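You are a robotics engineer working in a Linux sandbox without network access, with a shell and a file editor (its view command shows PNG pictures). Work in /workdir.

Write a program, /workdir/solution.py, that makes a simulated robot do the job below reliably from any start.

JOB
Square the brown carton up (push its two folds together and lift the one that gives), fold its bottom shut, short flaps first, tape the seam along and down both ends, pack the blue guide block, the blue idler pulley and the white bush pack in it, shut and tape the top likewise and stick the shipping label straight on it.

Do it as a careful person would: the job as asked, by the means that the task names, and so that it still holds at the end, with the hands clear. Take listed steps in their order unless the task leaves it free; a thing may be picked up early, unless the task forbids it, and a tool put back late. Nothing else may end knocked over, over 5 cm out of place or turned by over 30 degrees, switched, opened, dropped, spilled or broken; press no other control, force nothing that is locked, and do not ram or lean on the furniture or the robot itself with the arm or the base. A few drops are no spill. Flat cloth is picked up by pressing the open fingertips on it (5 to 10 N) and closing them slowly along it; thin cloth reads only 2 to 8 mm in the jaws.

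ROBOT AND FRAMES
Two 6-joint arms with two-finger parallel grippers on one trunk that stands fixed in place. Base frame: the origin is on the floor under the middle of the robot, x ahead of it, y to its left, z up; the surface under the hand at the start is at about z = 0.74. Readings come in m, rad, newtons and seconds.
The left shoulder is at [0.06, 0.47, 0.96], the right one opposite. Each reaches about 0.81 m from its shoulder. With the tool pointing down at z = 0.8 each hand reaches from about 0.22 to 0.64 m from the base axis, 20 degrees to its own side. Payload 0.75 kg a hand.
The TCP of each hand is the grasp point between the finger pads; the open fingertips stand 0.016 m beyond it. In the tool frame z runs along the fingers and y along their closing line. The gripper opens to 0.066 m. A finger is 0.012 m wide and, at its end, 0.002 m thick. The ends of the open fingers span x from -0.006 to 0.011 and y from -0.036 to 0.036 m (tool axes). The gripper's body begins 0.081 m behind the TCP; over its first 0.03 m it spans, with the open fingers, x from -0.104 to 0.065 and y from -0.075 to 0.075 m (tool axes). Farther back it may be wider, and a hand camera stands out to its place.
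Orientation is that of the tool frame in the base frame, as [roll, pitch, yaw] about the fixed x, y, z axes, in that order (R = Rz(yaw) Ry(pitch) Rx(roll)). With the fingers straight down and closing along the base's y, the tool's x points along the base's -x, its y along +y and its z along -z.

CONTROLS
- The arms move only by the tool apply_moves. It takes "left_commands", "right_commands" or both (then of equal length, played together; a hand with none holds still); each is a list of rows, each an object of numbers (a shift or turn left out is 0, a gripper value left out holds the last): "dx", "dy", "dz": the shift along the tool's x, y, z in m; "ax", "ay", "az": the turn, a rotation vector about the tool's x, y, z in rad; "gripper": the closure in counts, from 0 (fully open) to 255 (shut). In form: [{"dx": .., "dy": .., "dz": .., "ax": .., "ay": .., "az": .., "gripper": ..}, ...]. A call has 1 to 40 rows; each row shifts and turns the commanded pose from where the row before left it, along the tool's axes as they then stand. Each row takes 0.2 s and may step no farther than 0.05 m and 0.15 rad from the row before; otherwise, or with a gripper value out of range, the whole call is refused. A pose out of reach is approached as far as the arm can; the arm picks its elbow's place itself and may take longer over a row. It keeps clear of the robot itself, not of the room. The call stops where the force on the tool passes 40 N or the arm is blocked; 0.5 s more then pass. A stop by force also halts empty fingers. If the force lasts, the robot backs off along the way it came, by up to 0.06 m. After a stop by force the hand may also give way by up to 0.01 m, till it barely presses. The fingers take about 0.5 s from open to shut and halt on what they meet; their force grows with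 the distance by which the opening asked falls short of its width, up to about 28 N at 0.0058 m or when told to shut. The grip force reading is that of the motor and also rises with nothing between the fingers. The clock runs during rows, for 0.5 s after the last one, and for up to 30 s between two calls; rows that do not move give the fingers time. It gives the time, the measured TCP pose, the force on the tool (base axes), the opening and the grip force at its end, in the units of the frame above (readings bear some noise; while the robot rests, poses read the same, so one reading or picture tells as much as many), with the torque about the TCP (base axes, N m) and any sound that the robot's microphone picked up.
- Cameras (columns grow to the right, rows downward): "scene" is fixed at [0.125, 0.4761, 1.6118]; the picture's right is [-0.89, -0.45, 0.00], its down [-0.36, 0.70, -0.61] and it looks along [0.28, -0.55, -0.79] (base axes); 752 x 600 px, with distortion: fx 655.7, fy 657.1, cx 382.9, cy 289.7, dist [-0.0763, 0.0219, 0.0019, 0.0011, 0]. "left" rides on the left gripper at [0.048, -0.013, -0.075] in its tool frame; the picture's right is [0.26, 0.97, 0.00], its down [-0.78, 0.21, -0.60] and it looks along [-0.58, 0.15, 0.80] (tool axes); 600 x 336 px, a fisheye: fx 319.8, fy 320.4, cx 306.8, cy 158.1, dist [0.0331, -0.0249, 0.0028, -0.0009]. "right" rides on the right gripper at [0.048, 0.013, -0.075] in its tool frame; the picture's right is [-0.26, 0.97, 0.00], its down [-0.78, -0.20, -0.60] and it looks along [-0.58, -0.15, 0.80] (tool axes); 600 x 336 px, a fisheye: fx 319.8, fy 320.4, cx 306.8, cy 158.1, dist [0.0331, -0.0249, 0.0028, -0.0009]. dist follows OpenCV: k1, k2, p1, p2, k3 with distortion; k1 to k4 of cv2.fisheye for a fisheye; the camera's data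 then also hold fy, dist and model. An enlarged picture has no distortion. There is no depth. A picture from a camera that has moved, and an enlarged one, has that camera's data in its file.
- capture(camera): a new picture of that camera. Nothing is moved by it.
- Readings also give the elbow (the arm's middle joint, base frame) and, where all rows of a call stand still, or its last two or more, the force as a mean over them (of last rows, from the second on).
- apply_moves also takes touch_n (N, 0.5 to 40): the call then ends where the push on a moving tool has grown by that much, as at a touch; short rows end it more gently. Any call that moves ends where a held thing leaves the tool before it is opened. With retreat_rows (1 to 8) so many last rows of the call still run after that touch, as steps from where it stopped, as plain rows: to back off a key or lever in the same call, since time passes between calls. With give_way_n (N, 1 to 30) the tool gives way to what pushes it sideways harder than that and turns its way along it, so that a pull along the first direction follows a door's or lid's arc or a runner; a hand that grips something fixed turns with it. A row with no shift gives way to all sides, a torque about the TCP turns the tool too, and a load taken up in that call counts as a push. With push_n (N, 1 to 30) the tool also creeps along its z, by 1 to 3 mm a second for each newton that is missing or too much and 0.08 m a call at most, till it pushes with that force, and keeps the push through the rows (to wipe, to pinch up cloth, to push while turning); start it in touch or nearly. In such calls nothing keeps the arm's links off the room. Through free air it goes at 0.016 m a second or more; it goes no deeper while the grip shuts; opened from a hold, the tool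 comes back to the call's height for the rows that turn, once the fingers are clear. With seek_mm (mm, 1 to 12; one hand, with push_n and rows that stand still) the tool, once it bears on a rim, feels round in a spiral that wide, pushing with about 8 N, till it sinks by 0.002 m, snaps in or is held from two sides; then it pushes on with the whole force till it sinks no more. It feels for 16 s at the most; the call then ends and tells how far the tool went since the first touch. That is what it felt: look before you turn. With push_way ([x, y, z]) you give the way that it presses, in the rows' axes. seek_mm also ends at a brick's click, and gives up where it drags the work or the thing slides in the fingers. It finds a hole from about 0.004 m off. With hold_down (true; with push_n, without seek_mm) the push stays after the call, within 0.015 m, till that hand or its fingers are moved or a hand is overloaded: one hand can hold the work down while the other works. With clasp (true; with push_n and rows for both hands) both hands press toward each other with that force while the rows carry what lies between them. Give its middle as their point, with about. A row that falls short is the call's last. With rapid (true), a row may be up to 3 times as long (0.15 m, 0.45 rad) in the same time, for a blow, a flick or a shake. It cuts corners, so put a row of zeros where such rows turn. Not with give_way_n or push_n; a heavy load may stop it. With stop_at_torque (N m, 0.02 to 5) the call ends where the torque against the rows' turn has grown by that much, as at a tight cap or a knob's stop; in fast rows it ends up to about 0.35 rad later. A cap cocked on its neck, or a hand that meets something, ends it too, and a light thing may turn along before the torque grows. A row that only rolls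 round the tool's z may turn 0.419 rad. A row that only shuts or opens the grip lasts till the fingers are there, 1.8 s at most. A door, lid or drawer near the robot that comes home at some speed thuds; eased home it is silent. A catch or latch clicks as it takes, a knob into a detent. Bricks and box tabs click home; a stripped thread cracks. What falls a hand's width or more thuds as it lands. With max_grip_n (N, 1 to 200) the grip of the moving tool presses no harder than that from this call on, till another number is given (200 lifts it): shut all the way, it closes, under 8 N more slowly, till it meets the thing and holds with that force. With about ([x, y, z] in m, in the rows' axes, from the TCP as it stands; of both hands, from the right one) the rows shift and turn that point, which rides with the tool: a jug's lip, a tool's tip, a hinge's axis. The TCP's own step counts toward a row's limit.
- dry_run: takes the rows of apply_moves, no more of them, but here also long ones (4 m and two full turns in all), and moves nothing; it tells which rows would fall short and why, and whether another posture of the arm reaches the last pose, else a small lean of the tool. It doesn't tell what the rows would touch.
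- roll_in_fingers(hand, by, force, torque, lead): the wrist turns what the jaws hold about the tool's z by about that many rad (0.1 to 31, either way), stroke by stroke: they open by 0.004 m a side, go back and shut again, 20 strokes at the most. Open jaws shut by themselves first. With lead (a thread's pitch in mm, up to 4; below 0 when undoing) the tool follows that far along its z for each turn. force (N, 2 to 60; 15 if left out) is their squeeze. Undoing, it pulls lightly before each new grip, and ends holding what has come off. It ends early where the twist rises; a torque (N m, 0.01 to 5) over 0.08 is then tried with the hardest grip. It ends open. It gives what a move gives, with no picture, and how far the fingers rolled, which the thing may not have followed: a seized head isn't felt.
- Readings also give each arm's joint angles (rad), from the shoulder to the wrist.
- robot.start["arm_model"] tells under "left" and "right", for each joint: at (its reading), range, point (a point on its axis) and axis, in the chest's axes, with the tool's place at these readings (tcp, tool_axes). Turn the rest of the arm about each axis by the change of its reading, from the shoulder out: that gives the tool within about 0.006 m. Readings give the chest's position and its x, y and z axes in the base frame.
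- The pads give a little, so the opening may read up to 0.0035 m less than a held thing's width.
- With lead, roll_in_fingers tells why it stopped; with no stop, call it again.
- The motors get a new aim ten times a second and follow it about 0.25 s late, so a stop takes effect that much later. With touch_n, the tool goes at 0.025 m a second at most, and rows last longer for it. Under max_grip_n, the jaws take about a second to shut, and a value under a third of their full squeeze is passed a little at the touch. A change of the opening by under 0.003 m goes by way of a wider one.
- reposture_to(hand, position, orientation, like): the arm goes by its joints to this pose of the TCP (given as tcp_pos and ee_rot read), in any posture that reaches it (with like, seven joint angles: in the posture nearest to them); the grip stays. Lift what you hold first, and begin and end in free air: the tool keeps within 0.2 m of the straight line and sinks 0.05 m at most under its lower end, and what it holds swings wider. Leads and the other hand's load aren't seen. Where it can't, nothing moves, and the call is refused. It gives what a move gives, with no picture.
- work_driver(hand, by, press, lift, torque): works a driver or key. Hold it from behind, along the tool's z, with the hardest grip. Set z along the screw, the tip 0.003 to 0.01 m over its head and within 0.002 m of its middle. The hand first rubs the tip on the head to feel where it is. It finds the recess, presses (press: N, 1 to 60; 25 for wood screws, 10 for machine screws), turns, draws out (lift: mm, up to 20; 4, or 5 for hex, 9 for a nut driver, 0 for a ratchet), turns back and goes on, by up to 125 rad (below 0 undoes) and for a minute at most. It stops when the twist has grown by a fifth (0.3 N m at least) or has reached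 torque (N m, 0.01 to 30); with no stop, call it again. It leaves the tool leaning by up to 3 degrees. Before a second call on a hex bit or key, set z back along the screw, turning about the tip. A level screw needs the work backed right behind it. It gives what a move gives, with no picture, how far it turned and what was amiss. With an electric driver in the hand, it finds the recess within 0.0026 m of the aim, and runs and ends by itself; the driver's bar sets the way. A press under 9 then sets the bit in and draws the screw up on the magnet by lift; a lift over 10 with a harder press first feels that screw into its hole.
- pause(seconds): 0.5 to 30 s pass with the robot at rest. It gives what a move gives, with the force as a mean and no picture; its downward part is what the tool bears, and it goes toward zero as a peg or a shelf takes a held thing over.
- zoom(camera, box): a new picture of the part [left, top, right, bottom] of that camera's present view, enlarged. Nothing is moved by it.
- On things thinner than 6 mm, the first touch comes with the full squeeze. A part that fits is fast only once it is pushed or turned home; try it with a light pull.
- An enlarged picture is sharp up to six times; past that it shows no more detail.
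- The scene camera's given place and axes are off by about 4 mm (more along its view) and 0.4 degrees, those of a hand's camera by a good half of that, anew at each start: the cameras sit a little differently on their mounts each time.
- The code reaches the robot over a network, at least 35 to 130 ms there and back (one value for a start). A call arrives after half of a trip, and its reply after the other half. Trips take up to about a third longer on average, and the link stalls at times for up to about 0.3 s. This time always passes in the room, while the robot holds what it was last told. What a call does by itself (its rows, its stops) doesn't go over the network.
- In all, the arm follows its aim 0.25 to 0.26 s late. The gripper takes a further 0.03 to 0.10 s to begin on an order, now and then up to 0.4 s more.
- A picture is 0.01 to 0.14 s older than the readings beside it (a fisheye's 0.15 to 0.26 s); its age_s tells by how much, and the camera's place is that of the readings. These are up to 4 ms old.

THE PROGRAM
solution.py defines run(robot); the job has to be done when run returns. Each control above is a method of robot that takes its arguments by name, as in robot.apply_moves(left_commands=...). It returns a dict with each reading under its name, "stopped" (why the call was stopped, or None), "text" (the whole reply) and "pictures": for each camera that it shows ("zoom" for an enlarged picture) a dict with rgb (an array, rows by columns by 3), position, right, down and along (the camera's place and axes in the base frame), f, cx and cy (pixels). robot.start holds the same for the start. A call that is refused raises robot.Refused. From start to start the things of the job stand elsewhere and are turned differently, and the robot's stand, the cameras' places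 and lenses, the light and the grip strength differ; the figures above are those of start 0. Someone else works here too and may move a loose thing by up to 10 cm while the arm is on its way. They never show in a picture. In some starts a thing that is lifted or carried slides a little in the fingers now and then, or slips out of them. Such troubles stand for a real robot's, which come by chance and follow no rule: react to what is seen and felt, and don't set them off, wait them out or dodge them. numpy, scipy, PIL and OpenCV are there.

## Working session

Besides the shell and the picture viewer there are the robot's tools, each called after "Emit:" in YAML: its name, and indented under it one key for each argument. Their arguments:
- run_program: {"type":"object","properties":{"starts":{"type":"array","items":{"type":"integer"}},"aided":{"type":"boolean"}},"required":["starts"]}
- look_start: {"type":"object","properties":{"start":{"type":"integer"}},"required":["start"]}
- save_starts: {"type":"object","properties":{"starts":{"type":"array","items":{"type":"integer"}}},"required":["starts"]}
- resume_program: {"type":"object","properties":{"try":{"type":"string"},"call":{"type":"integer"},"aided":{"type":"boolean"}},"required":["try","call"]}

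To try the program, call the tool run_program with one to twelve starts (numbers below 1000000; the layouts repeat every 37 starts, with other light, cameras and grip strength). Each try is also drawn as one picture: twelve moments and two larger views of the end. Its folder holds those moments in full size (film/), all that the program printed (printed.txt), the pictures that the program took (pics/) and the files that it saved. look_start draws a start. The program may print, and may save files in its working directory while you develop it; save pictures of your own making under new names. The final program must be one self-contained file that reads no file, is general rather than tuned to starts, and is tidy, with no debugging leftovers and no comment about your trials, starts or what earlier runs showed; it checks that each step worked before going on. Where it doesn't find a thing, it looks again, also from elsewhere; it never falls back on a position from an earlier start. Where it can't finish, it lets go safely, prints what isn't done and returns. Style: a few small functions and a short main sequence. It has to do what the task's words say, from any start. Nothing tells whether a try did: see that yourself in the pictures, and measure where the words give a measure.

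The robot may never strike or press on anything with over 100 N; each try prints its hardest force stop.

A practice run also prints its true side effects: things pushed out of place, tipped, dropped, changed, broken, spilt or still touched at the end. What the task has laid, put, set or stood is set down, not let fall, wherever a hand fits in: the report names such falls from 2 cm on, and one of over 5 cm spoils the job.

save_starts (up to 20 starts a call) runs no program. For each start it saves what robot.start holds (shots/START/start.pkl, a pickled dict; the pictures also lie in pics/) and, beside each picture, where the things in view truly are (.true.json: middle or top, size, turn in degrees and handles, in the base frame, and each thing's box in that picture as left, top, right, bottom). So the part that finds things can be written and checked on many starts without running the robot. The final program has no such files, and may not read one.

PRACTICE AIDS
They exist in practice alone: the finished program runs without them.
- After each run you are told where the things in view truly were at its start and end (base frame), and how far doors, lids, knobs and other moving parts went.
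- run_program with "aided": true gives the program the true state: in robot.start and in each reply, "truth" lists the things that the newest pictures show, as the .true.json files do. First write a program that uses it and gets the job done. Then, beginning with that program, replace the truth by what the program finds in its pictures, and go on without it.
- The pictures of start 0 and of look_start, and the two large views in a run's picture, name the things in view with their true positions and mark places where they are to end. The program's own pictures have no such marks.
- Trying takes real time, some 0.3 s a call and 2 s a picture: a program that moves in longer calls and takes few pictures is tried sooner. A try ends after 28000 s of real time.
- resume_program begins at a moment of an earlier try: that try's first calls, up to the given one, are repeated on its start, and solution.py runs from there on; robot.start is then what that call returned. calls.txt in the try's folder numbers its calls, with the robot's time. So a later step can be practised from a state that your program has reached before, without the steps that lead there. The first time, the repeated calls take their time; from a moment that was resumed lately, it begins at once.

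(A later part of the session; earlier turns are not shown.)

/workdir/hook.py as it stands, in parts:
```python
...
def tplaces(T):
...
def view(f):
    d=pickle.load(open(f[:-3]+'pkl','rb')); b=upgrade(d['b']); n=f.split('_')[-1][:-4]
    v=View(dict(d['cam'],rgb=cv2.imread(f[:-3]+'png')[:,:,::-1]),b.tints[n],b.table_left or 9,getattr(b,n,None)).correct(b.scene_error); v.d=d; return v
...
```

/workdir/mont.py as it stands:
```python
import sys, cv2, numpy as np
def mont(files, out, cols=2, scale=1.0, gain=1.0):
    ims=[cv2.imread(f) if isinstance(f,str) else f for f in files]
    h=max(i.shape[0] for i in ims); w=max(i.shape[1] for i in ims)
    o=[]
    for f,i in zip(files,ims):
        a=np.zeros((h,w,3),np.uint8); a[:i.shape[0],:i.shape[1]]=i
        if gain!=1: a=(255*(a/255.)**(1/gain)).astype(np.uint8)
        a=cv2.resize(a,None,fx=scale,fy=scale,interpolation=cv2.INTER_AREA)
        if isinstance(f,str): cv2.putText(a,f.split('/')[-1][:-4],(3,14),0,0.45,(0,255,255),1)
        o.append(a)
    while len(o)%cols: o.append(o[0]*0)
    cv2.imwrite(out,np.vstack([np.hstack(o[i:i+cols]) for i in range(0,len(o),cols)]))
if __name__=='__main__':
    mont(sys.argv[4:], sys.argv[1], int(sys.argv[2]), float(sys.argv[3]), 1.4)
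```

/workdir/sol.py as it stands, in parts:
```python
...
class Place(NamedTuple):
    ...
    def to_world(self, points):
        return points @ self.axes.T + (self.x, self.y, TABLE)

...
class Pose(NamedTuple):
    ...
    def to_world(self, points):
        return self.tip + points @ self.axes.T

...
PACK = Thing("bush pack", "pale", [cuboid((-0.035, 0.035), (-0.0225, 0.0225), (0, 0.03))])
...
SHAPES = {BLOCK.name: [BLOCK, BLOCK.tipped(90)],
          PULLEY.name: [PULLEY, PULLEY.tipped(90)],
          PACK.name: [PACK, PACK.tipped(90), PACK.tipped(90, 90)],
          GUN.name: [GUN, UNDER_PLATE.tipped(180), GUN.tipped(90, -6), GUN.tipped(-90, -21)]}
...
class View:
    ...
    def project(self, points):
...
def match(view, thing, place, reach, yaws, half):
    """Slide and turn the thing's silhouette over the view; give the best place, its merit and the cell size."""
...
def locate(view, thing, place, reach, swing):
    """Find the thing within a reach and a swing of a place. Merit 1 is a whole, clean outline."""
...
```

```bash
cd /workdir; python3 mont.py tmp/a.png 2 1 runs/125_start39/my/098_left.png runs/125_start39/my/132_left.png runs/125_start39/my/165_left.png runs/125_start39/my/198_left.png; cat hook.py | head -60
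```

```text
import sys,os,pickle,time,traceback,shutil
import sol
from sol import *
np.set_printoptions(precision=3,suppress=True,linewidth=220)
OPT={}
class S: th=2; C=None; stale=''; n=0; T={}; fresh=set(); clock=0; log=None; b=None
def log(*a): print(*a,file=S.log,flush=True)
def say(*a): print(*a); log(*a)
def mm(v): return ','.join('%.0f'%(1000*x) for x in v)
def who():
    f=sys._getframe(2); o=[]
    while f and len(o)<2:
        if f.f_code.co_name not in ('call','mv','send','play','move','travel','perform','look','run','<lambda>','call_','play_','move_','<module>','_run_code','_run_module_as_main','_run_module_code','run_path'): o.append(f.f_code.co_name)
        f=f.f_back
    return '<'.join(o)
def tplaces(T):
    o={}
    for th,k,dy,off in ((BLOCK,'blue guide block',90,0),(PULLEY,'blue idler pulley',0,0),(PACK,'white bush pack',0,0),(LABEL,'shipping label',90,0),(FLAT,'brown carton',90,(0,-.085)),(GUN,'red tape gun',0,0)):
        if k not in T: continue
        t=T[k]; p=Place(*t['centre'][:2],t['yaw']+dy)
        if off: p=Place(*p.at(*off)[:2],p.yaw)
        if th is GUN: p=Place(*Place(*t['handles'][0][:2],p.yaw).at(.124,.027)[:2],p.yaw)
        o[th.name]=p
    return o
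def cpose(T,fresh=None):
    """true middle of the walls, axes (bottom->top, toward left wall, front->back) and wall angle"""
    fresh=fresh or S.fresh or set(T); th=S.th
    for n,f in (('left wall',0),('right wall',0),('back wall',180)):
        if n in fresh: th=S.th=abs(f-T[n]['now'])
    u=vec(0,-cos(th),sin(th)); n=vec(0,sin(th),cos(th))*.00175; A=[];B=[]
    for w,c,h in (('front',-.085*u-.00175*Z,.0505),('back',.085*u+.00175*Z,.0505),('left',.12*Y+n,.047),('right',-.12*Y-n,.047)):
        for k,key,p in (('brown carton' if w=='front' else w+' wall','centre',c),(w+' top flap','pivot',c+h*X),(w+' bottom flap','pivot',c-h*X)):
            if k in fresh: A.append(p); B.append(T[k][key])
    A=np.array(A);B=np.array(B)
    if len(A)>2 and np.linalg.svd(A-A.mean(0))[1][1]>.01:
        R=Rotation.align_vectors(B-B.mean(0),A-A.mean(0))[0].as_matrix(); S.C=(B.mean(0)-R@A.mean(0),R); S.stale=''
    else: S.stale='?'
    return S.C
def truth():
    T=S.T; o=''
    if T and cpose(T):
        c,R=S.C; o+=f"C{S.stale} {mm(c)} y{wrap(bearing(R[:,1])-90):.0f} up{np.degrees(np.arctan2(R[2,0],R[2,2])):.0f} p{np.degrees(np.arcsin(R[2,1])):.0f} w{S.th:.0f}"
    for n in sorted(S.fresh):
        if abs(T[n].get('now',0))>=1 and 'wall' not in n: o+=' %s%d'%(''.join(w[0] for w in n.split()[:2]),T[n]['now'])
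    return o
_call,_play,_locate=Rig.call,Rig.play,sol.locate
def call_(s,control,**k):
    if control=='reposture_to': log('    FLIP',k['hand'],who())
    r=_call(s,control,**k); S.n+=1; S.clock=r.get('clock',S.clock)
    if 'truth' in r:
        S.fresh={t['name'].replace('brown carton ','') for t in r['truth']}
        for t in r['truth']: S.T[t['name'].replace('brown carton ','')]=t
    known=('left_','right_','chest','clock','truth','pictures','text','stopped','left joints allow','right joints allow','taken','stops so')
    ex={a:b for a,b in r.items() if not a.startswith(known) and 'times;' not in a}
    if ex or r['stopped']: (log if list(ex)==['heard'] and not r['stopped'] else say)('  ! call',S.n,who(),(r['stopped'] or '').split('; the')[0].replace(' (the readings are from after the stop)',''),ex)
    if control=='apply_moves' and 'scene' in r.get('pictures',{}): cv2.imwrite(f'my/m{S.n:03d}.jpg',r['pictures']['scene']['rgb'][:,:,::-1])
    if control=='capture':
        c=k['camera']; p=r['pictures'][c]; cv2.imwrite(f'my/{S.n:03d}_{c}.png',p['rgb'][:,:,::-1])
        pickle.dump({'cam':{k:v for k,v in p.items() if k!='rgb'},'T':S.T,'fresh':S.fresh,'b':s,'who':who()},open(f'my/{S.n:03d}_{c}.pkl','wb')); log(f'[{S.n}] pic {c}',who())
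    return r
```

View /workdir/tmp/a.png

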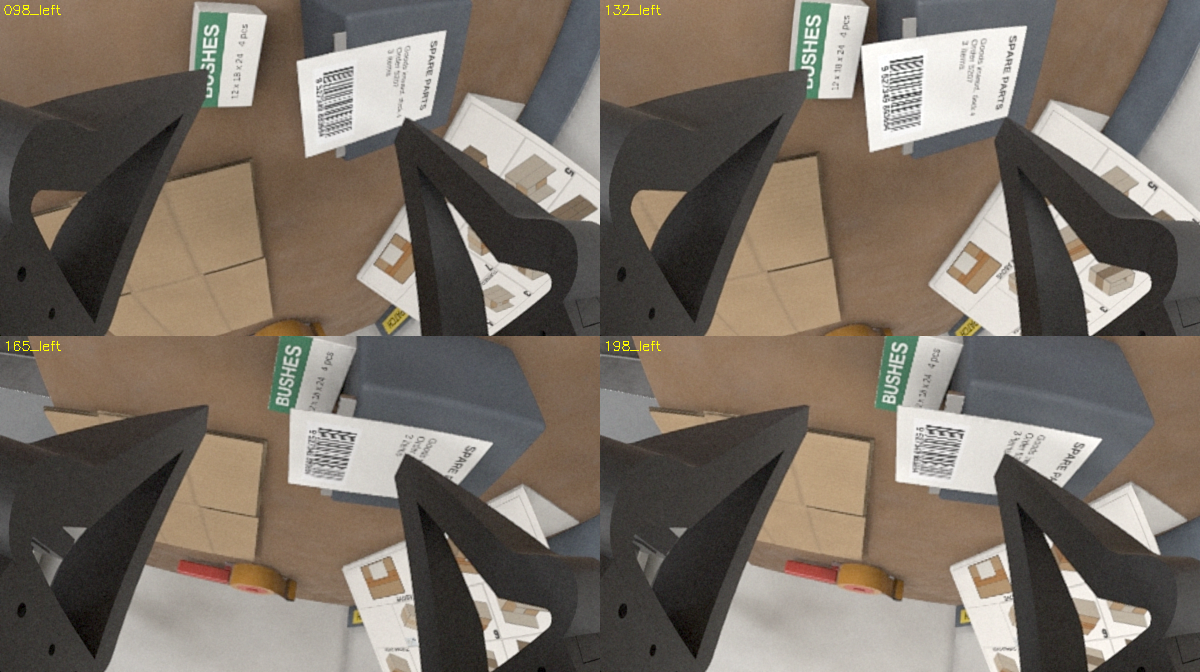

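```bash
cd /workdir; sed -n 60,140p hook.py; cat lg.sh; grep -n -A12 '^\[96\]' runs/125_start39/my/log.txt runs/125_start39/log.txt 2>/dev/null | cut -c1-200 | head -30
```

```text
    return r
def play_(s,orders):
    ok=_play(s,orders); o=f'[{S.n}] {S.clock:.0f}s {who()}'
    for a in s.arms:
        if a in orders or a.aim.push.any(): o+=f' | {a.name[0]} {mm(a.pose.tip)} e {mm(a.pose.tip-a.aim.tip)} f {mm(a.force/1000)} o{a.gap*1000:.0f}'
    g=S.T.get('red tape gun')
    if 'red tape gun' in S.fresh and 60<g['tilt']<120 and cpose(S.T):
        c,R=S.C; P=Place(c[0],c[1],wrap(bearing(R[:,1])-90,180)); h=P.to_local(vec(*g['handles'][0])); d=P.to_local(vec(*g['centre']))-h
        sl=np.degrees(np.arctan2(-d[2],-d[1]))+10.2; r=h+turn(X,sl)@vec(0,-.234,-.034); r[0]=h[0]+2.4*d[0]
        n=P.axes.T@s.right.pose.axes@GUN_GRIP.axes.T@X
        o+=f" ROLLER {mm(r-Z*(c[2]-TABLE+.0525))} sl{sl:.0f} hand{np.degrees(np.arctan2(-n[2],-n[1])):.0f} F {mm(P.axes.T@s.right.force/1000)} t{g['tilt']}"
    else:
      for a in s.arms:
        for k in ('red tape gun','blue guide block','blue idler pulley','white bush pack','shipping label'):
            if k in S.fresh and a.gap<.06 and norm(a.pose.tip-S.T[k]['centre'])<.1: o+=f" <{k.split()[-1]} "+' '.join(mm((x-a.pose.tip)@a.pose.axes) for x in [S.T[k]['centre']]+S.T[k].get('handles',[]))+f" t{S.T[k]['tilt']}>"
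    log(o,'||',truth()); return ok
def locate_(view,thing,place,reach,swing):
    p,m=_locate(view,thing,place,reach,swing); t=tplaces(S.T).get(thing.name)
    if 'carton' in thing.name and S.T and cpose(S.T):
        c,R=S.C; t=Place(c[0],c[1],bearing(R[:,1])-90)
        if thing.corners[:,0].max()>.13: t=Place(*t.at(0,-.085*(1-cos(S.th)))[:2],t.yaw)
    if 'fit_errors' not in who(): m>.28 and log(f'    see {thing.name}{thing.corners[:,2].max()*1000:.0f}/{thing.roll} {mm(p[:2])} y{p.yaw:.1f} m{m:.2f}',f'ERR {mm(vec(*p[:2])-t[:2])} y{wrap(p.yaw-t.yaw,180):.1f}' if t else '')
    return p,m
_fit=sol.fit_errors
def fit_(b,views,place):
    r=_fit(b,views,place); p=b.places['carton']; S.fit=' '.join(str(int(100*edge_rays(v,p,.005)[0].mean())) for v in views); log('    FIT',len(views),r,S.fit,[mm(a.joint_error) for a in b.arms],[mm(a.camera_error) for a in b.arms],mm(b.scene_error)); return r
sol.fit_errors=fit_
Rig.__getstate__=lambda s:{k:v for k,v in s.__dict__.items() if k!='robot'}
_move=Rig.move
def move_(s,plan):
    if not any(w in who() for w in OPT.get('fine','-').split(',')): return _move(s,plan)
    for i in range(max(map(len,plan.values()))):
        ok=_move(s,{a:[p[min(i,len(p)-1)]] for a,p in plan.items()})
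        if 'snap' in OPT:
            for c in OPT['snap'].split(','): peek(s,s.places['carton'].at(.03,.02,.11) if c=='zbox' else getattr(s,c[1:]).pose.to_world(.03*Z)) if c[0]=='z' else s.call('capture',camera=c)
        if not ok: break
    return ok
def peek(b,point,half=70):
    if not hasattr(S,'v'): S.v=b.look()
    r,c=S.v.project(point); r,c=int(np.clip(r,half,599-half)),int(np.clip(c,half,751-half))
    p=b.call('zoom',camera='scene',box=[c-half,r-half,c+half,r+half])['pictures']['zoom']
    cv2.imwrite(f'my/{S.n:03d}_zoom.png',cv2.resize(p['rgb'][:,:,::-1],(400,400),interpolation=cv2.INTER_AREA))
def run(robot):
    Rig.move=move_
    Rig.call,Rig.play,sol.locate=call_,play_,locate_
    os.makedirs('my',exist_ok=True); os.makedirs('state',exist_ok=True); S.log=open('log.txt','w'); shutil.copy('/workdir/sol.py','sol.txt')
    steps=getattr(sol,'STEPS',[]); first=0
    if 'resume' in OPT:
        c=[pickle.load(open(f,'rb')) for f in OPT['resume']]
        b,S.n,S.T=min(c,key=lambda x:sum(norm(a.read_tcp-robot.start[a.name+'_tcp_pos']) for a in x[0].arms)); b.robot=robot; first=int(OPT.get('as',OPT['step'])); b.__dict__.setdefault('load',None); b.__dict__.setdefault('carton',standing_box(BOTTOM_UP,*LONG_IN) if first>4 else FLAT); upgrade(b)
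    else:
        b=Bench(robot)
        for t in robot.start.get('truth',[]): S.T[t['name'].replace('brown carton ','')]=t
    S.b=b
    def keep(i):
        if i!=first: b.wait(.5)
        pickle.dump((b,S.n,S.T),open(f'state/{i}@{S.n}.pkl','wb'))
    try:
        for i in range(first,int(OPT.get('stop',len(steps)))+1):
            keep(i)
            if i==int(OPT.get('stop',len(steps))): break
            log('=====',i,steps[i][0])
            try: steps[i][1](b,*steps[i][2:])
            except Failed as e:
                say(f'RETRY step {i} call {S.n}:',e); log('   ','<'.join(f'{f.name}:{f.lineno}' for f in traceback.extract_tb(e.__traceback__)[1:])); let_go(b); steps[i][1](b,*steps[i][2:])
        if 'x' in OPT:
            import extra; getattr(extra,OPT['x'])(b)
        say(f'DONE {S.clock:.0f}s call {S.n}',truth())
    except Failed as e: say(f'FAILED step {i} call {S.n} {S.clock:.0f}s:',e,truth()); log(traceback.format_exc())
    except Exception: say(traceback.format_exc()[-900:])
def upgrade(b):
    for a in b.arms:
        if not hasattr(a,'sent'): a.sent=Pose(a.sent_tcp,a.sent_axes); a.arrivals=0
        if len(a.camera_error)==3: a.camera_error=np.r_[a.camera_error@np.array([[.26*a.side,.97,0],[-.78,.21*a.side,-.6],[-.58,.15*a.side,.8]]).T,0,0,0]
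    return b
def view(f):
    d=pickle.load(open(f[:-3]+'pkl','rb')); b=upgrade(d['b']); n=f.split('_')[-1][:-4]
    v=View(dict(d['cam'],rgb=cv2.imread(f[:-3]+'png')[:,:,::-1]),b.tints[n],b.table_left or 9,getattr(b,n,None)).correct(b.scene_error); v.d=d; return v
_ot=Arm.legs_to
def ot_(a,poses,over):
    try: return _ot(a,poses,over)
#!/bin/bash
# lg.sh run [from-call] [lines]
f=$(ls -d /workdir/runs/$1* | head -1)/log.txt
awk -v n=${2:-0} '/^\[/{k=substr($1,2)+0} k>=n' $f | grep -v ' pic \|stand_clear' | sed '/^Traceback/,$d' | sed -E 's/s [a-z_<>]+ \|/ |/; s/ \|\| / /' | cut -c1-260 | head -${3:-60}
runs/125_start39/log.txt:102:[96] 183s hover_and_look<pick | l 552,123,890 e -1,1,-3 f -4,2,0 o66 || C 480,-238,747 y8 up-0 p0 w2
runs/125_start39/log.txt-103-[98] pic left hover_and_look<pick
runs/125_start39/log.txt-104-[99] 190s stand_clear<views_of | l -10,213,1045 e 0,3,-5 f 0,2,-2 o66 || C 479,-238,747 y8 up-0 p-0 w2
runs/125_start39/log.txt-105-[101] pic scene views_of<find
runs/125_start39/log.txt-106-    see bush pack30/0 550,87 y84.5 m0.81 ERR -1,-5 y-2.5
runs/125_start39/log.txt-107-    see bush pack45/90 545,94 y68.5 m0.54 ERR -6,2 y-18.5
runs/125_start39/log.txt-108-    see bush pack70/90 536,103 y76.5 m0.41 ERR -15,11 y-10.5
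runs/125_start39/log.txt-109-[102] 198s hover_and_look<pick | l 552,120,892 e -1,-2,-1 f -4,3,-0 o66 || C 480,-238,747 y8 up-0 p0 w2
runs/125_start39/log.txt-110-[104] pic left hover_and_look<pick
runs/125_start39/log.txt-111-[105] 206s stand_clear<views_of | l -11,212,1047 e -1,2,-3 f 2,1,-2 o66 || C 479,-238,747 y8 up-0 p-0 w2
runs/125_start39/log.txt-112-[107] pic scene views_of<find
runs/125_start39/log.txt-113-    see bush pack30/0 550,87 y84.5 m0.83 ERR -1,-5 y-2.5
runs/125_start39/log.txt-114-    see bush pack45/90 545,94 y68.5 m0.55 ERR -6,2 y-18.5
```

```bash
cd /workdir; cat src/a_core.py
```

```text
"""Erect, tape, pack, close and label a carton with two soft arms.

Lengths are in metres, forces in newtons, joint angles in radians and all other
angles in degrees. The arms are springs, so a force is exerted by aiming beyond
the point of contact by as much as the joints give under that force.
"""
import contextlib
import itertools
import re
from typing import NamedTuple

import cv2
import numpy as np
from scipy.ndimage import map_coordinates
from scipy.optimize import least_squares
from scipy.spatial import ConvexHull
from scipy.spatial.transform import Rotation


class Failed(Exception):
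    """A step cannot be finished."""


# ------------------------------------------------------------------ geometry

X, Y, Z = np.eye(3)
ZERO = np.zeros(3)
TABLE = 0.74


def vec(*numbers):
    return np.array(numbers, float)


def norm(v):
    return np.linalg.norm(v, axis=-1)


def unit(v):
    return v / norm(v)[..., None]


def sin(angle):
    return np.sin(np.radians(angle))


def cos(angle):
    return np.cos(np.radians(angle))


def wrap(angle, period=360):
    return (angle + period / 2) % period - period / 2


def bearing(v):
    return np.degrees(np.arctan2(v[1], v[0]))


def rotation(vector):
    return cv2.Rodrigues(np.asarray(vector, float))[0]


def rotation_vector(matrix):
    return Rotation.from_matrix(matrix).as_rotvec()


def turn(axis, angle):
    return rotation(axis * np.radians(angle))


def pointing(heading, dip, roll=0):
    """Tool axes with the fingers dipped below a heading; at roll 0 the camera is underneath."""
    return turn(Z, heading) @ turn(Y, 90 + dip) @ turn(Z, roll)


def frame(z, towards_x):
    y = unit(np.cross(z, towards_x))
    return np.column_stack([np.cross(y, unit(z)), y, unit(z)])


def cuboid(xs, ys, zs):
    return np.array(list(itertools.product(xs, ys, zs)), float)


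def cylinder(x, y, radius, zs):
    return np.array([(x + radius * cos(a), y + radius * sin(a), z) for a in range(0, 360, 18) for z in zs])


def clearance(points, solids):
    """The least distance of the points from any of the convex solids."""
    return min(((points @ faces[:, :3].T + faces[:, 3]).max(axis=1).min()
                for faces in (ConvexHull(solid).equations for solid in solids)), default=1.0)


def gap_between(one, other):
    """The distance between the footprints of two convex solids; below zero where they overlap."""
    ways = np.array([turn(Z, angle) @ X for angle in range(0, 360, 3)]).T
    return ((one @ ways).min(axis=0) - (other @ ways).max(axis=0)).max()


class Place(NamedTuple):
    """A frame that stands on the table."""
    x: float
    y: float
    yaw: float

    @property
    def axes(self):
        return turn(Z, self.yaw)

    def at(self, x=0.0, y=0.0, z=0.0):
        return self.to_world(vec(x, y, z))

    def shifted(self, x, y):
        return Place(*self.at(x, y)[:2], self.yaw)

    def to_world(self, points):
        return points @ self.axes.T + (self.x, self.y, TABLE)

    def to_local(self, points):
        return (points - (self.x, self.y, TABLE)) @ self.axes

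    def is_near(self, other, distance, angle):
        return norm(self.at() - other.at()) < distance and abs(wrap(self.yaw - other.yaw)) < angle

    def clear_of(self, solid, corners, room, shift):
        """The place, moved by as much of a shift as gives a thing with these corners room beside the solid."""
        options = [self.shifted(*(share * vec(*shift))) for share in np.linspace(0, 1, 7)]
        return next((place for place in options if gap_between(place.to_world(corners), solid) > room), options[-1])

    def towards(self, other, share):
        return Place(*(self + share * vec(other.x - self.x, other.y - self.y, wrap(other.yaw - self.yaw))))


# ------------------------------------------------------------------ the arms

UPPER_ARM, ELBOW_CRANK, FOREARM, HAND = np.hypot(0.3, 0.06), np.arctan2(0.06, 0.3), 0.3, 0.2158
TIP_BEYOND_TCP, STRAIGHT_WRIST, ACROSS_CHEST = 0.016, 0.14, 1.7
JOINT_LOW = vec(-3.054, -1.815, 0.46, -3.054, -1.832, -3.054)
JOINT_HIGH = vec(3.054, 1.221, 3.106, 3.054, 2.199, 3.054)
STIFFNESS = vec(78, 265, 200, 100, 250, 10.4)
FRICTION = vec(0.002, 0.011, 0.007, 0.003, 0.003, 0.003)
SAG = vec(0, 0.007, 0.005, 0, 0, 0)
HAND_BODY = np.vstack([cuboid((-0.02, 0.02), np.linspace(-0.075, 0.075, 7), (-0.094, -0.119)),
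                       cuboid((-0.104, -0.08, -0.055), (-0.022, 0.022), (-0.121, -0.156)),
                       cuboid([0.065], (-0.03, 0.03), [-0.085])])
STAND_FRONT, STAND_TOP = 0.19, 0.86
OPEN, SHUT = 0.066, 0.0
FAST, SLOW, CREEP = 0.18, 0.07, 0.035
ROW_TIME, ROW_SHIFT, ROW_TURN, ROWS_PER_CALL = 0.2, 0.046, 0.14, 40


class Pose(NamedTuple):
    """A waypoint: fingertips, tool axes, jaw opening, the force and moment to exert, and the speed."""
    tip: np.ndarray
    axes: np.ndarray
    gap: float = None
    push: np.ndarray = ZERO
    twist: np.ndarray = ZERO
    speed: float = FAST

    def but(self, shift=ZERO, **changes):
        return self._replace(tip=self.tip + shift, **changes)

    def slack(self, shift=ZERO, **changes):
        return self.but(shift, push=ZERO, twist=ZERO, **changes)

    def backed(self, distance, **changes):
        return self.slack(-distance * self.axes[:, 2], **changes)

    def towards(self, goal, share):
        swing = rotation(share * rotation_vector(self.axes.T @ goal.axes))
        return Pose(self.tip + share * (goal.tip - self.tip), self.axes @ swing,
                    self.gap if goal.gap is None else goal.gap,
                    self.push + share * (goal.push - self.push), self.twist + share * (goal.twist - self.twist))

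    def to_world(self, points):
        return self.tip + points @ self.axes.T

    def meets_stand(self):
        return any(x < STAND_FRONT and z < STAND_TOP for x, _, z in self.to_world(HAND_BODY))

    def rows_to(self, goal):
        way = max(norm(goal.tip - self.tip), 0.25 * norm(rotation_vector(self.axes.T @ goal.axes)),
                  0.002 * norm(goal.push - self.push))
        return int(way / goal.speed / ROW_TIME) + (1 if goal.gap in (None, self.gap) else 2)


def joint_legs(start, goal):
    """Small steps between two postures: one leg, or the two before and after the wrist bends the other way.

    An arm swings to or from its parking place across the chest only while it is folded.
    """
    first = vec(goal[0], *start[1:]) if abs(start[0]) > ACROSS_CHEST else start
    last = vec(start[0], *goal[1:]) if abs(goal[0]) > ACROSS_CHEST else goal
    legs = [(start, first, last, goal)]
    if start[4] * goal[4] < 0:
        before, after = (vec(*(first + last)[:4] / 2, np.copysign(0.3, end[4]), (first + last)[5] / 2) for end in (start, goal))
        legs = [(start, first, before), (after, last, goal)]
    return [np.vstack([leg[0], *(np.linspace(a, b, int(norm(b - a) / 0.13) + 2)[1:] for a, b in zip(leg, leg[1:]) if a is not b)])
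            for leg in legs]


class Arm:
    """Kinematics of one arm, its latest readings and what it was last told."""

    def __init__(self, name, side, reply):
        self.name, self.side = name, side
        self.shoulder = vec(0.06, 0.47 * side, 0.96)
        self.joint_error = np.zeros(6)
        self.camera_error = np.zeros(6)
        self.sent_gap = OPEN
        self.read(reply)
        self.forget_aim()

    def read(self, reply):
        self.read_joints = self.mirror * np.delete(reply[self.name + "_joint angles"], 2)
        self.read_tcp = np.array(reply[self.name + "_tcp_pos"])
        self.read_axes = Rotation.from_euler("xyz", reply[self.name + "_ee_rot"]).as_matrix()
        self.gap = reply[self.name + "_opening"]
        self.force = np.array(reply[self.name + "_force"])

    @property
    def mirror(self):
        return vec(-self.side, 1, 1, -self.side, 1, -self.side)

    @property
    def joints(self):
        return self.read_joints + self.joint_error

    @property
    def pose(self):
        return self.forward(self.joints)

    def forget_sent(self):
        """After a stop or a change of posture the robot aims about where it stands."""
        self.sent, self.sent_joints, self.arrivals = Pose(self.read_tcp, self.read_axes), self.read_joints, 0

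    def review_sent(self):
        """Rows are relative, so what the robot aims at shows only in where the free arm comes to rest."""
        self.arrivals = min(self.arrivals + 1, 6)
        self.sent = self.sent.towards(self.tcp(self.read_joints - SAG + FRICTION * self.drag), 1 / self.arrivals)

    def forget_aim(self):
        self.forget_sent()
        self.drag = np.zeros(6)
        self.aim_here()

    def aim_here(self):
        self.aim, self.aim_joints, self.trim = self.pose.but(gap=self.sent_gap), self.joints, ZERO

    def skeleton(self, joints):
        """Shoulder, elbow, wrist and fingertips, and the tool axes."""
        upper = rotation(Z * joints[0]) @ rotation(Y * joints[1])
        fore = upper @ rotation(Y * joints[2])
        axes = fore @ rotation(Z * joints[3]) @ rotation(Y * joints[4]) @ rotation(Z * joints[5])
        links = [self.shoulder, upper @ (0.06, 0, 0.3), FOREARM * fore[:, 2], HAND * axes[:, 2]]
        return np.cumsum(links, axis=0), axes

    def forward(self, joints):
        points, axes = self.skeleton(joints)
        return Pose(points[3], axes)

    def postures(self, pose):
        """Joint angles for the pose with the wrist either way round; none where it is too far."""
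        wrist = pose.tip - HAND * pose.axes[:, 2] - self.shoulder
        span = norm(wrist)
        if span > UPPER_ARM + FOREARM - 0.002:
            return []
        waist = np.arctan2(wrist[1], wrist[0])
        lean = (np.arctan2(norm(wrist[:2]), wrist[2]) - ELBOW_CRANK
                - np.arccos((UPPER_ARM ** 2 + span ** 2 - FOREARM ** 2) / (2 * UPPER_ARM * span)))
        elbow = np.pi + ELBOW_CRANK - np.arccos((UPPER_ARM ** 2 + FOREARM ** 2 - span ** 2) / (2 * UPPER_ARM * FOREARM))
        rest = (rotation(Z * waist) @ rotation(Y * (lean + elbow))).T @ pose.axes
        twist, spin = np.arctan2(rest[1, 2], rest[0, 2]), np.arctan2(rest[2, 1], -rest[2, 0])
        bend = np.arccos(np.clip(rest[2, 2], -1, 1))
        return [vec(waist, lean, elbow, twist, bend, spin),
                vec(waist, lean, elbow, wrap(twist + np.pi, 2 * np.pi), -bend, wrap(spin + np.pi, 2 * np.pi))]

    def inverse(self, pose, near):
        options = [near + wrap(joints - near, 2 * np.pi) for joints in self.postures(pose)]
        return min(options, key=lambda joints: np.abs(joints - near).sum(), default=None)

    def margin(self, joints):
        """How far the joints are from their limits."""
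        if joints is None:
            return -1.0
        return min((joints - self.joint_error - JOINT_LOW).min(), (JOINT_HIGH - joints + self.joint_error).min())

    def posture_for(self, poses, bent=STRAIGHT_WRIST):
        """The posture at the first pose from which all the others are reached best, or None."""
        way = [a.towards(b, share) for a, b in zip(poses, poses[1:]) for share in (0.25, 0.5, 0.75, 1)]
        if any(pose.meets_stand() for pose in poses):
            return None
        best, best_score = None, -np.inf
        for first in self.postures(poses[0]):
            joints, margin = first, self.margin(first)
            for pose in way:
                if margin > 0:
                    joints = self.inverse(pose, joints)
                    margin = -1 if joints is None else min(margin, self.margin(joints), abs(joints[4]) - bent)
            score = min(margin, 0.3) - 0.01 * np.abs(first - self.aim_joints).sum()
            if margin > 0.03 and score > best_score:
                best, best_score = first, score
        return best

    def reaches(self, *poses):
        return self.posture_for(poses) is not None

    def radial(self, point, dip, swing=0, roll=0):
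        """Tool axes that point away from the shoulder, the way in which the arm is stiffest."""
        return pointing(bearing(point - self.shoulder) + swing, dip, roll)

    def give(self, joints, pose):
        """How far the joints give when the tool exerts the pose's force and moment."""
        (shoulder, elbow, wrist, tip), axes = self.skeleton(joints)
        hinge, fore = rotation(Z * joints[0]) @ Y, unit(wrist - elbow)
        spindles = np.array([Z, hinge, hinge, fore, rotation(fore * joints[3]) @ hinge, axes[:, 2]])
        levers = tip - np.array([shoulder, shoulder, elbow, wrist, wrist, wrist])
        return np.sum(spindles * (np.cross(levers, pose.push) + pose.twist), axis=1) / STIFFNESS

    def order(self, pose, joints=None):
        """Take the pose as the next aim; give the joint readings and the opening to ask for."""
        if joints is None:
            joints = self.inverse(pose.but(self.trim), self.aim_joints)
        if self.margin(joints) < -0.02:
            raise Failed(f"the {self.name} hand cannot reach {pose.tip.round(3)}")
        self.drag = np.clip(self.drag + (joints - self.aim_joints) / 0.004, -1, 1)
        self.aim, self.aim_joints = pose, joints
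        asked = joints - self.joint_error - SAG + FRICTION * self.drag + self.give(joints, pose)
        return np.clip(asked, JOINT_LOW + 0.005, JOINT_HIGH - 0.005), pose.gap

    def tcp(self, joints):
        return self.forward(joints).backed(TIP_BEYOND_TCP)

    def rows_needed(self, start, goal):
        for count in itertools.count(int(np.abs(goal - start).max() / 0.25) + 1):
            poses = [self.tcp(joints) for joints in np.linspace(start, goal, count + 1)]
            if all(norm(b.tip - a.tip) < ROW_SHIFT and norm(rotation_vector(a.axes.T @ b.axes)) < ROW_TURN
                   for a, b in zip(poses, poses[1:])):
                return count

    def row(self, joints, gap):
        """The row of apply_moves that takes the commanded pose on to these joint readings."""
        pose = self.tcp(joints)
        step = np.r_[self.sent.axes.T @ (pose.tip - self.sent.tip), rotation_vector(self.sent.axes.T @ pose.axes)]
        row = dict(zip(("dx", "dy", "dz", "ax", "ay", "az"), step.round(7).tolist()))
        row["gripper"] = float(255 * (1 - gap / OPEN))
        self.sent, self.sent_joints, self.sent_gap = pose, joints, gap
        return row

    def halt_at(self, joints, gap, fell_short):
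        """A row out of reach ends a call; the robot goes on aiming at that row, as far as it can."""
        self.row(self.read_joints - SAG + self.give(self.joints, self.aim) if fell_short else joints, gap)
        self.aim, self.aim_joints = self.pose.but(gap=gap, push=self.aim.push, twist=self.aim.twist), self.joints

    def raised(self, joints, height):
        while self.forward(joints).tip[2] < height and joints[1] > -1.5:
            joints = joints - vec(0, 0.01, 0, 0, 0, 0)
        return joints

    def legs_to(self, poses, over):
        """Swing joint by joint to the first pose, with the fingertips above a height on the way."""
        goal = self.posture_for(poses, STRAIGHT_WRIST * self.reaches(*poses))
        if goal is None:
            raise Failed(f"the {self.name} hand cannot work at {poses[-1].tip.round(3)}")
        legs = [[self.raised(joints, over) for joints in leg] for leg in joint_legs(self.aim_joints, goal)]
        legs[-1].append(goal)
        gap, self.trim = self.aim.gap if poses[0].gap is None else poses[0].gap, ZERO
        return [[self.order(self.forward(joints).but(gap=gap), joints) for joints in leg] for leg in legs]


class Rig:
    """Both arms, moved together. A plan maps each arm that moves to its waypoints."""

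    def __init__(self, robot):
        self.robot = robot
        self.left, self.right = self.arms = Arm("left", 1, robot.start), Arm("right", -1, robot.start)
        self.heard = ""

    def other(self, arm):
        return self.right if arm is self.left else self.left

    def call(self, control, **arguments):
        reply = getattr(self.robot, control)(**arguments)
        if "left_tcp_pos" in reply:
            for arm in self.arms:
                arm.read(reply)
        self.heard += str(reply.get("heard", ""))
        return reply

    def ran_on(self, reply, moved):
        """Whether a move ran without a stop. A stop slackens both arms, so a resting one presses anew."""
        if reply["stopped"]:
            pressing = {arm: [arm.aim] for arm in self.arms if arm not in moved and arm.aim.push.any()}
            for arm in self.arms:
                arm.forget_aim()
            if pressing:
                self.move(pressing)
        return not reply["stopped"]

    def send(self, steps):
        """One call of apply_moves; say whether it ran to its end."""
        reply = self.call("apply_moves", **{arm.name + "_commands": [arm.row(*step) for step in own]
                                            for arm, own in steps.items()})
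        short = {key.split()[0]: int(re.search(r"\d+", text)[0]) for key, text in reply.items() if "out of reach" in key}
        if short:
            for arm, own in steps.items():
                arm.halt_at(*own[min(short.values()) - 1], arm.name in short)
        return self.ran_on(reply, steps) and not short

    def play(self, orders):
        """Cut the arms' orders into rows and send them; say whether they ran to the end."""
        steps = {arm: [(arm.sent_joints, arm.sent_gap)] for arm in orders}
        for index in range(max(map(len, orders.values()), default=0)):
            now = {arm: (steps[arm][-1][0], *own[min(index, len(own) - 1)]) for arm, own in orders.items()}
            count = max(arm.rows_needed(start, joints) for arm, (start, joints, _) in now.items())
            for arm, (start, joints, gap) in now.items():
                steps[arm] += [(between, gap) for between in np.linspace(start, joints, count + 1)[1:]]
        for first in range(1, max(map(len, steps.values()), default=0), ROWS_PER_CALL):
            if not self.send({arm: own[first:first + ROWS_PER_CALL] for arm, own in steps.items()}):
                return False
        for arm in orders:
            arm.aim_joints = arm.inverse(arm.forward(arm.aim_joints), arm.joints)
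        return True

    def move(self, plan):
        """Go in straight lines through the waypoints, the arms in step with each other."""
        orders = {arm: [] for arm in plan}
        for index in range(max(map(len, plan.values()))):
            legs = {arm: (arm.aim, poses[min(index, len(poses) - 1)]) for arm, poses in plan.items()}
            count = max(start.rows_to(goal) for start, goal in legs.values())
            for arm, (start, goal) in legs.items():
                orders[arm] += [arm.order(start.towards(goal, (row + 1) / count)) for row in range(count)]
        return self.play(orders)

    def reposture(self, arm, joints, gap):
        """Go by the joints to these readings; rows cannot take the wrist through straight."""
        pose = arm.tcp(joints)
        try:
            reply = self.call("reposture_to", hand=arm.name, position=pose.tip.tolist(),
                              orientation=Rotation.from_matrix(pose.axes).as_euler("xyz").tolist(),
                              like=np.insert(arm.mirror * joints, 2, 0).tolist())
        except self.robot.Refused:
            return self.play({arm: [(joints, gap)]})
        arm.forget_sent()
        return self.ran_on(reply, [arm])

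    def travel(self, plan, over):
        """Go through the air to the first waypoints, in postures that suit the following ones."""
        for _ in range(3):
            legs = {arm: arm.legs_to(poses, over) for arm, poses in plan.items()}
            later = {arm: own[1] for arm, own in legs.items() if own[1:]}
            if self.play({arm: own[0] for arm, own in legs.items()}) and (
                    not later or all(self.reposture(arm, *leg[0]) for arm, leg in later.items()) and self.play(later)):
                for arm in plan:
                    if not plan[arm][0].push.any():
                        arm.review_sent()
                return
            over += 0.03
        raise Failed("an arm was stopped on its way")

    def perform(self, plan, over):
        self.travel(plan, over)
        return self.move({arm: poses[1:] for arm, poses in plan.items()})

    def settle(self, arm, ways=X + Y):
        """Trim away what the joints' friction leaves between the tool and its aim; say whether the tool is free."""
        for _ in range(3):
            miss = (arm.aim.tip - arm.pose.tip) * ways
            if 0.0015 < norm(miss) < 0.02:
                arm.trim = arm.trim + 0.8 * miss
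                self.move({arm: [arm.aim]})
        return norm(arm.aim.tip - arm.pose.tip) < 0.013

    def bear(self, arm, way):
        """Trim the aim along a push to where the tool meets something, so that the force is as meant."""
        arm.trim = np.clip((arm.pose.tip - arm.aim.tip) @ way, -0.014, 0.014) * way
        self.move({arm: [arm.aim]})

    def wait(self, seconds):
        self.call("pause", seconds=seconds)
```

```bash
cd /workdir; cat > tmp/t1.py <<'E'
import sys; sys.path.insert(0,'.')
from hook import *
for n in ('098','104','132','165'):
    v=view(f'runs/125_start39/my/{n}_left.png'); b=v.d['b']; t=tplaces(v.d['T'])['bush pack']
    p=b.places['bush pack']; print(n,p,t)
    print(v.project(t.to_world(PACK.corners)).round())
    for sh in SHAPES['bush pack']: print(sol.locate(v,sh,p,.03,90))
    reach,swing,place=.03,90,p
    for half, step, next_swing in (20, 10, swing), (30, 6, 8), (60, 2, 2.5), (120, 0.5, 0):
        yaws = place.yaw + step * np.arange(-(swing // step), swing // step + 1)
        place, merit, cell = match(v, PACK, place, reach, yaws, half); print('   ',place,merit,cell)
        reach, swing = 4 * cell, min(swing, next_swing)
    m=v.maps['pale']; cv2.imwrite(f'tmp/m{n}.png',((m+1)*60).astype(np.uint8))
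    print(b.tints)
E
python3 tmp/t1.py; python3 mont.py tmp/a.png 2 1 tmp/m098.png tmp/m104.png tmp/m132.png tmp/m165.png
```

```text
098 Place(x=np.float64(0.5496264539692317), y=np.float64(0.0874810663222131), yaw=np.float64(84.5)) Place(x=0.551, y=0.092, yaw=87.0)
[[ 84. 102.  85. 104.  -0.  10.  -4.   6.]
 [242. 251. 187. 190. 254. 266. 193. 197.]]
(Place(x=np.float64(0.5399323745749356), y=np.float64(0.14529459321449237), yaw=np.float64(132.0)), np.float64(-0.25487790710125086))
(Place(x=np.float64(0.5295211476376656), y=np.float64(0.14373229838385723), yaw=np.float64(112.5)), np.float64(-0.37028294801712036))
(Place(x=np.float64(0.5412805534557833), y=np.float64(0.14311901836026963), yaw=np.float64(119.5)), np.float64(-0.39970768824393504))
    Place(x=np.float64(0.5437353391850717), y=np.float64(0.11988219763509336), yaw=np.float64(104.5)) -0.7125717401504517 0.0029455573920800235
    Place(x=np.float64(0.5362487157479441), y=np.float64(0.13298378865006666), yaw=np.float64(122.5)) -0.528397798538208 0.0018716558592818998
    Place(x=np.float64(0.5408339965869738), y=np.float64(0.1412372941603203), yaw=np.float64(130.5)) -0.36301547288894653 0.0009170561678059594
    Place(x=np.float64(0.5399323745749356), y=np.float64(0.14529459321449237), yaw=np.float64(132.0)) -0.25487790710125086 0.0004508110060191197
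{'scene': array([ 0.508, -0.028]), 'right': array([ 0.547, -0.04 ]), 'left': array([ 0.069, -0.003])}
104 Place(x=np.float64(0.5496264539692317), y=np.float64(0.08700109761447289), yaw=np.float64(84.5)) Place(x=0.551, y=0.092, yaw=87.0)
[[ 76.  94.  77.  96.  -8.   1. -12.  -3.]
 [242. 251. 187. 191. 255. 266. 193. 197.]]
(Place(x=np.float64(0.5452722093253632), y=np.float64(0.14429539865594812), yaw=np.float64(14.0)), np.float64(-0.12592344400701036))
(Place(x=np.float64(0.5349792397628214), y=np.float64(0.14296367244832967), yaw=np.float64(119.0)), np.float64(-0.29010945558547974))
(Place(x=np.float64(0.5355928714895001), y=np.float64(0.1420686834329461), yaw=np.float64(115.5)), np.float64(-0.3186301589012146))
    Place(x=np.float64(0.5202700036428776), y=np.float64(0.11929319297346248), yaw=np.float64(104.5)) -0.6696577668190002 0.0029356450326354176
    Place(x=np.float64(0.5333299929096857), y=np.float64(0.13235318224027062), yaw=np.float64(20.5)) -0.43726158142089844 0.0018657127524011636
    Place(x=np.float64(0.5413237336828988), y=np.float64(0.14034692301348367), yaw=np.float64(16.5)) -0.2235395908355713 0.0008881934192458928
    Place(x=np.float64(0.5452722093253632), y=np.float64(0.14429539865594812), yaw=np.float64(14.0)) -0.12592344400701036 0.00043871951582938416
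{'scene': array([ 0.508, -0.028]), 'right': array([ 0.547, -0.04 ]), 'left': array([ 0.069, -0.003])}
132 Place(x=np.float64(0.5734482906712102), y=np.float64(0.08327881880648982), yaw=np.float64(89.0)) Place(x=0.575, y=0.088, yaw=91.0)
[[ 74.  91.  74.  93. -11.  -2. -16.  -7.]
 [243. 252. 188. 192. 257. 269. 195. 200.]]
(Place(x=np.float64(0.5383266789230386), y=np.float64(0.1394670171522763), yaw=np.float64(-169.5)), np.float64(-0.04857248440384865))
(Place(x=np.float64(0.5223696359802097), y=np.float64(0.13542985745531091), yaw=np.float64(177.5)), np.float64(-0.04601537999899491))
(Place(x=np.float64(0.5482528109464921), y=np.float64(0.13692976701989978), yaw=np.float64(117.5)), np.float64(-0.26178762316703796))
    Place(x=np.float64(0.5443453612439764), y=np.float64(0.11529204117644695), yaw=np.float64(129.0)) -0.6249749660491943 0.002910292942723376
    Place(x=np.float64(0.5424959525502172), y=np.float64(0.128237902032761), yaw=np.float64(201.0)) -0.3512110412120819 0.0018494086937591498
    Place(x=np.float64(0.5345891157800369), y=np.float64(0.13614473880294137), yaw=np.float64(193.0)) -0.136885404586792 0.0008785374189089286
    Place(x=np.float64(0.5383266789230386), y=np.float64(0.1394670171522763), yaw=np.float64(190.5)) -0.04857248440384865 0.0004152847936668679
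{'scene': array([ 0.508, -0.028]), 'right': array([ 0.547, -0.04 ]), 'left': array([ 0.069, -0.003])}
165 Place(x=np.float64(0.5889620561276967), y=np.float64(0.08798697461479747), yaw=np.float64(95.0)) Place(x=0.591, y=0.093, yaw=97.0)
[[ 55.  83.  43.  70. -19.   6. -36. -12.]
 [329. 326. 273. 265. 356. 356. 287. 278.]]
(Place(x=np.float64(0.5447540408516182), y=np.float64(0.1317295532259733), yaw=np.float64(13.5)), np.float64(-0.025013345461420918))
(Place(x=np.float64(0.544430553495192), y=np.float64(0.1345265310846047), yaw=np.float64(-165.5)), np.float64(-0.033378387543653715))
(Place(x=np.float64(0.5636810847672984), y=np.float64(0.1524865873260328), yaw=np.float64(96.0)), np.float64(-0.24590519070625305))
    Place(x=np.float64(0.5584592545743808), y=np.float64(0.11848977616811338), yaw=np.float64(45.0)) -0.45880821347236633 0.003389200172590657
    Place(x=np.float64(0.5434143245020674), y=np.float64(0.13353470624042685), yaw=np.float64(15.0)) -0.08971584588289261 0.002149275724616211
    Place(x=np.float64(0.5443169010092942), y=np.float64(0.1317295532259733), yaw=np.float64(13.0)) -0.04011538624763489 0.0009025765072267813
    Place(x=np.float64(0.5447540408516182), y=np.float64(0.1317295532259733), yaw=np.float64(13.5)) -0.025013345461420918 0.0004371398423240006
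{'scene': array([ 0.508, -0.028]), 'right': array([ 0.547, -0.04 ]), 'left': array([ 0.069, -0.003])}
```

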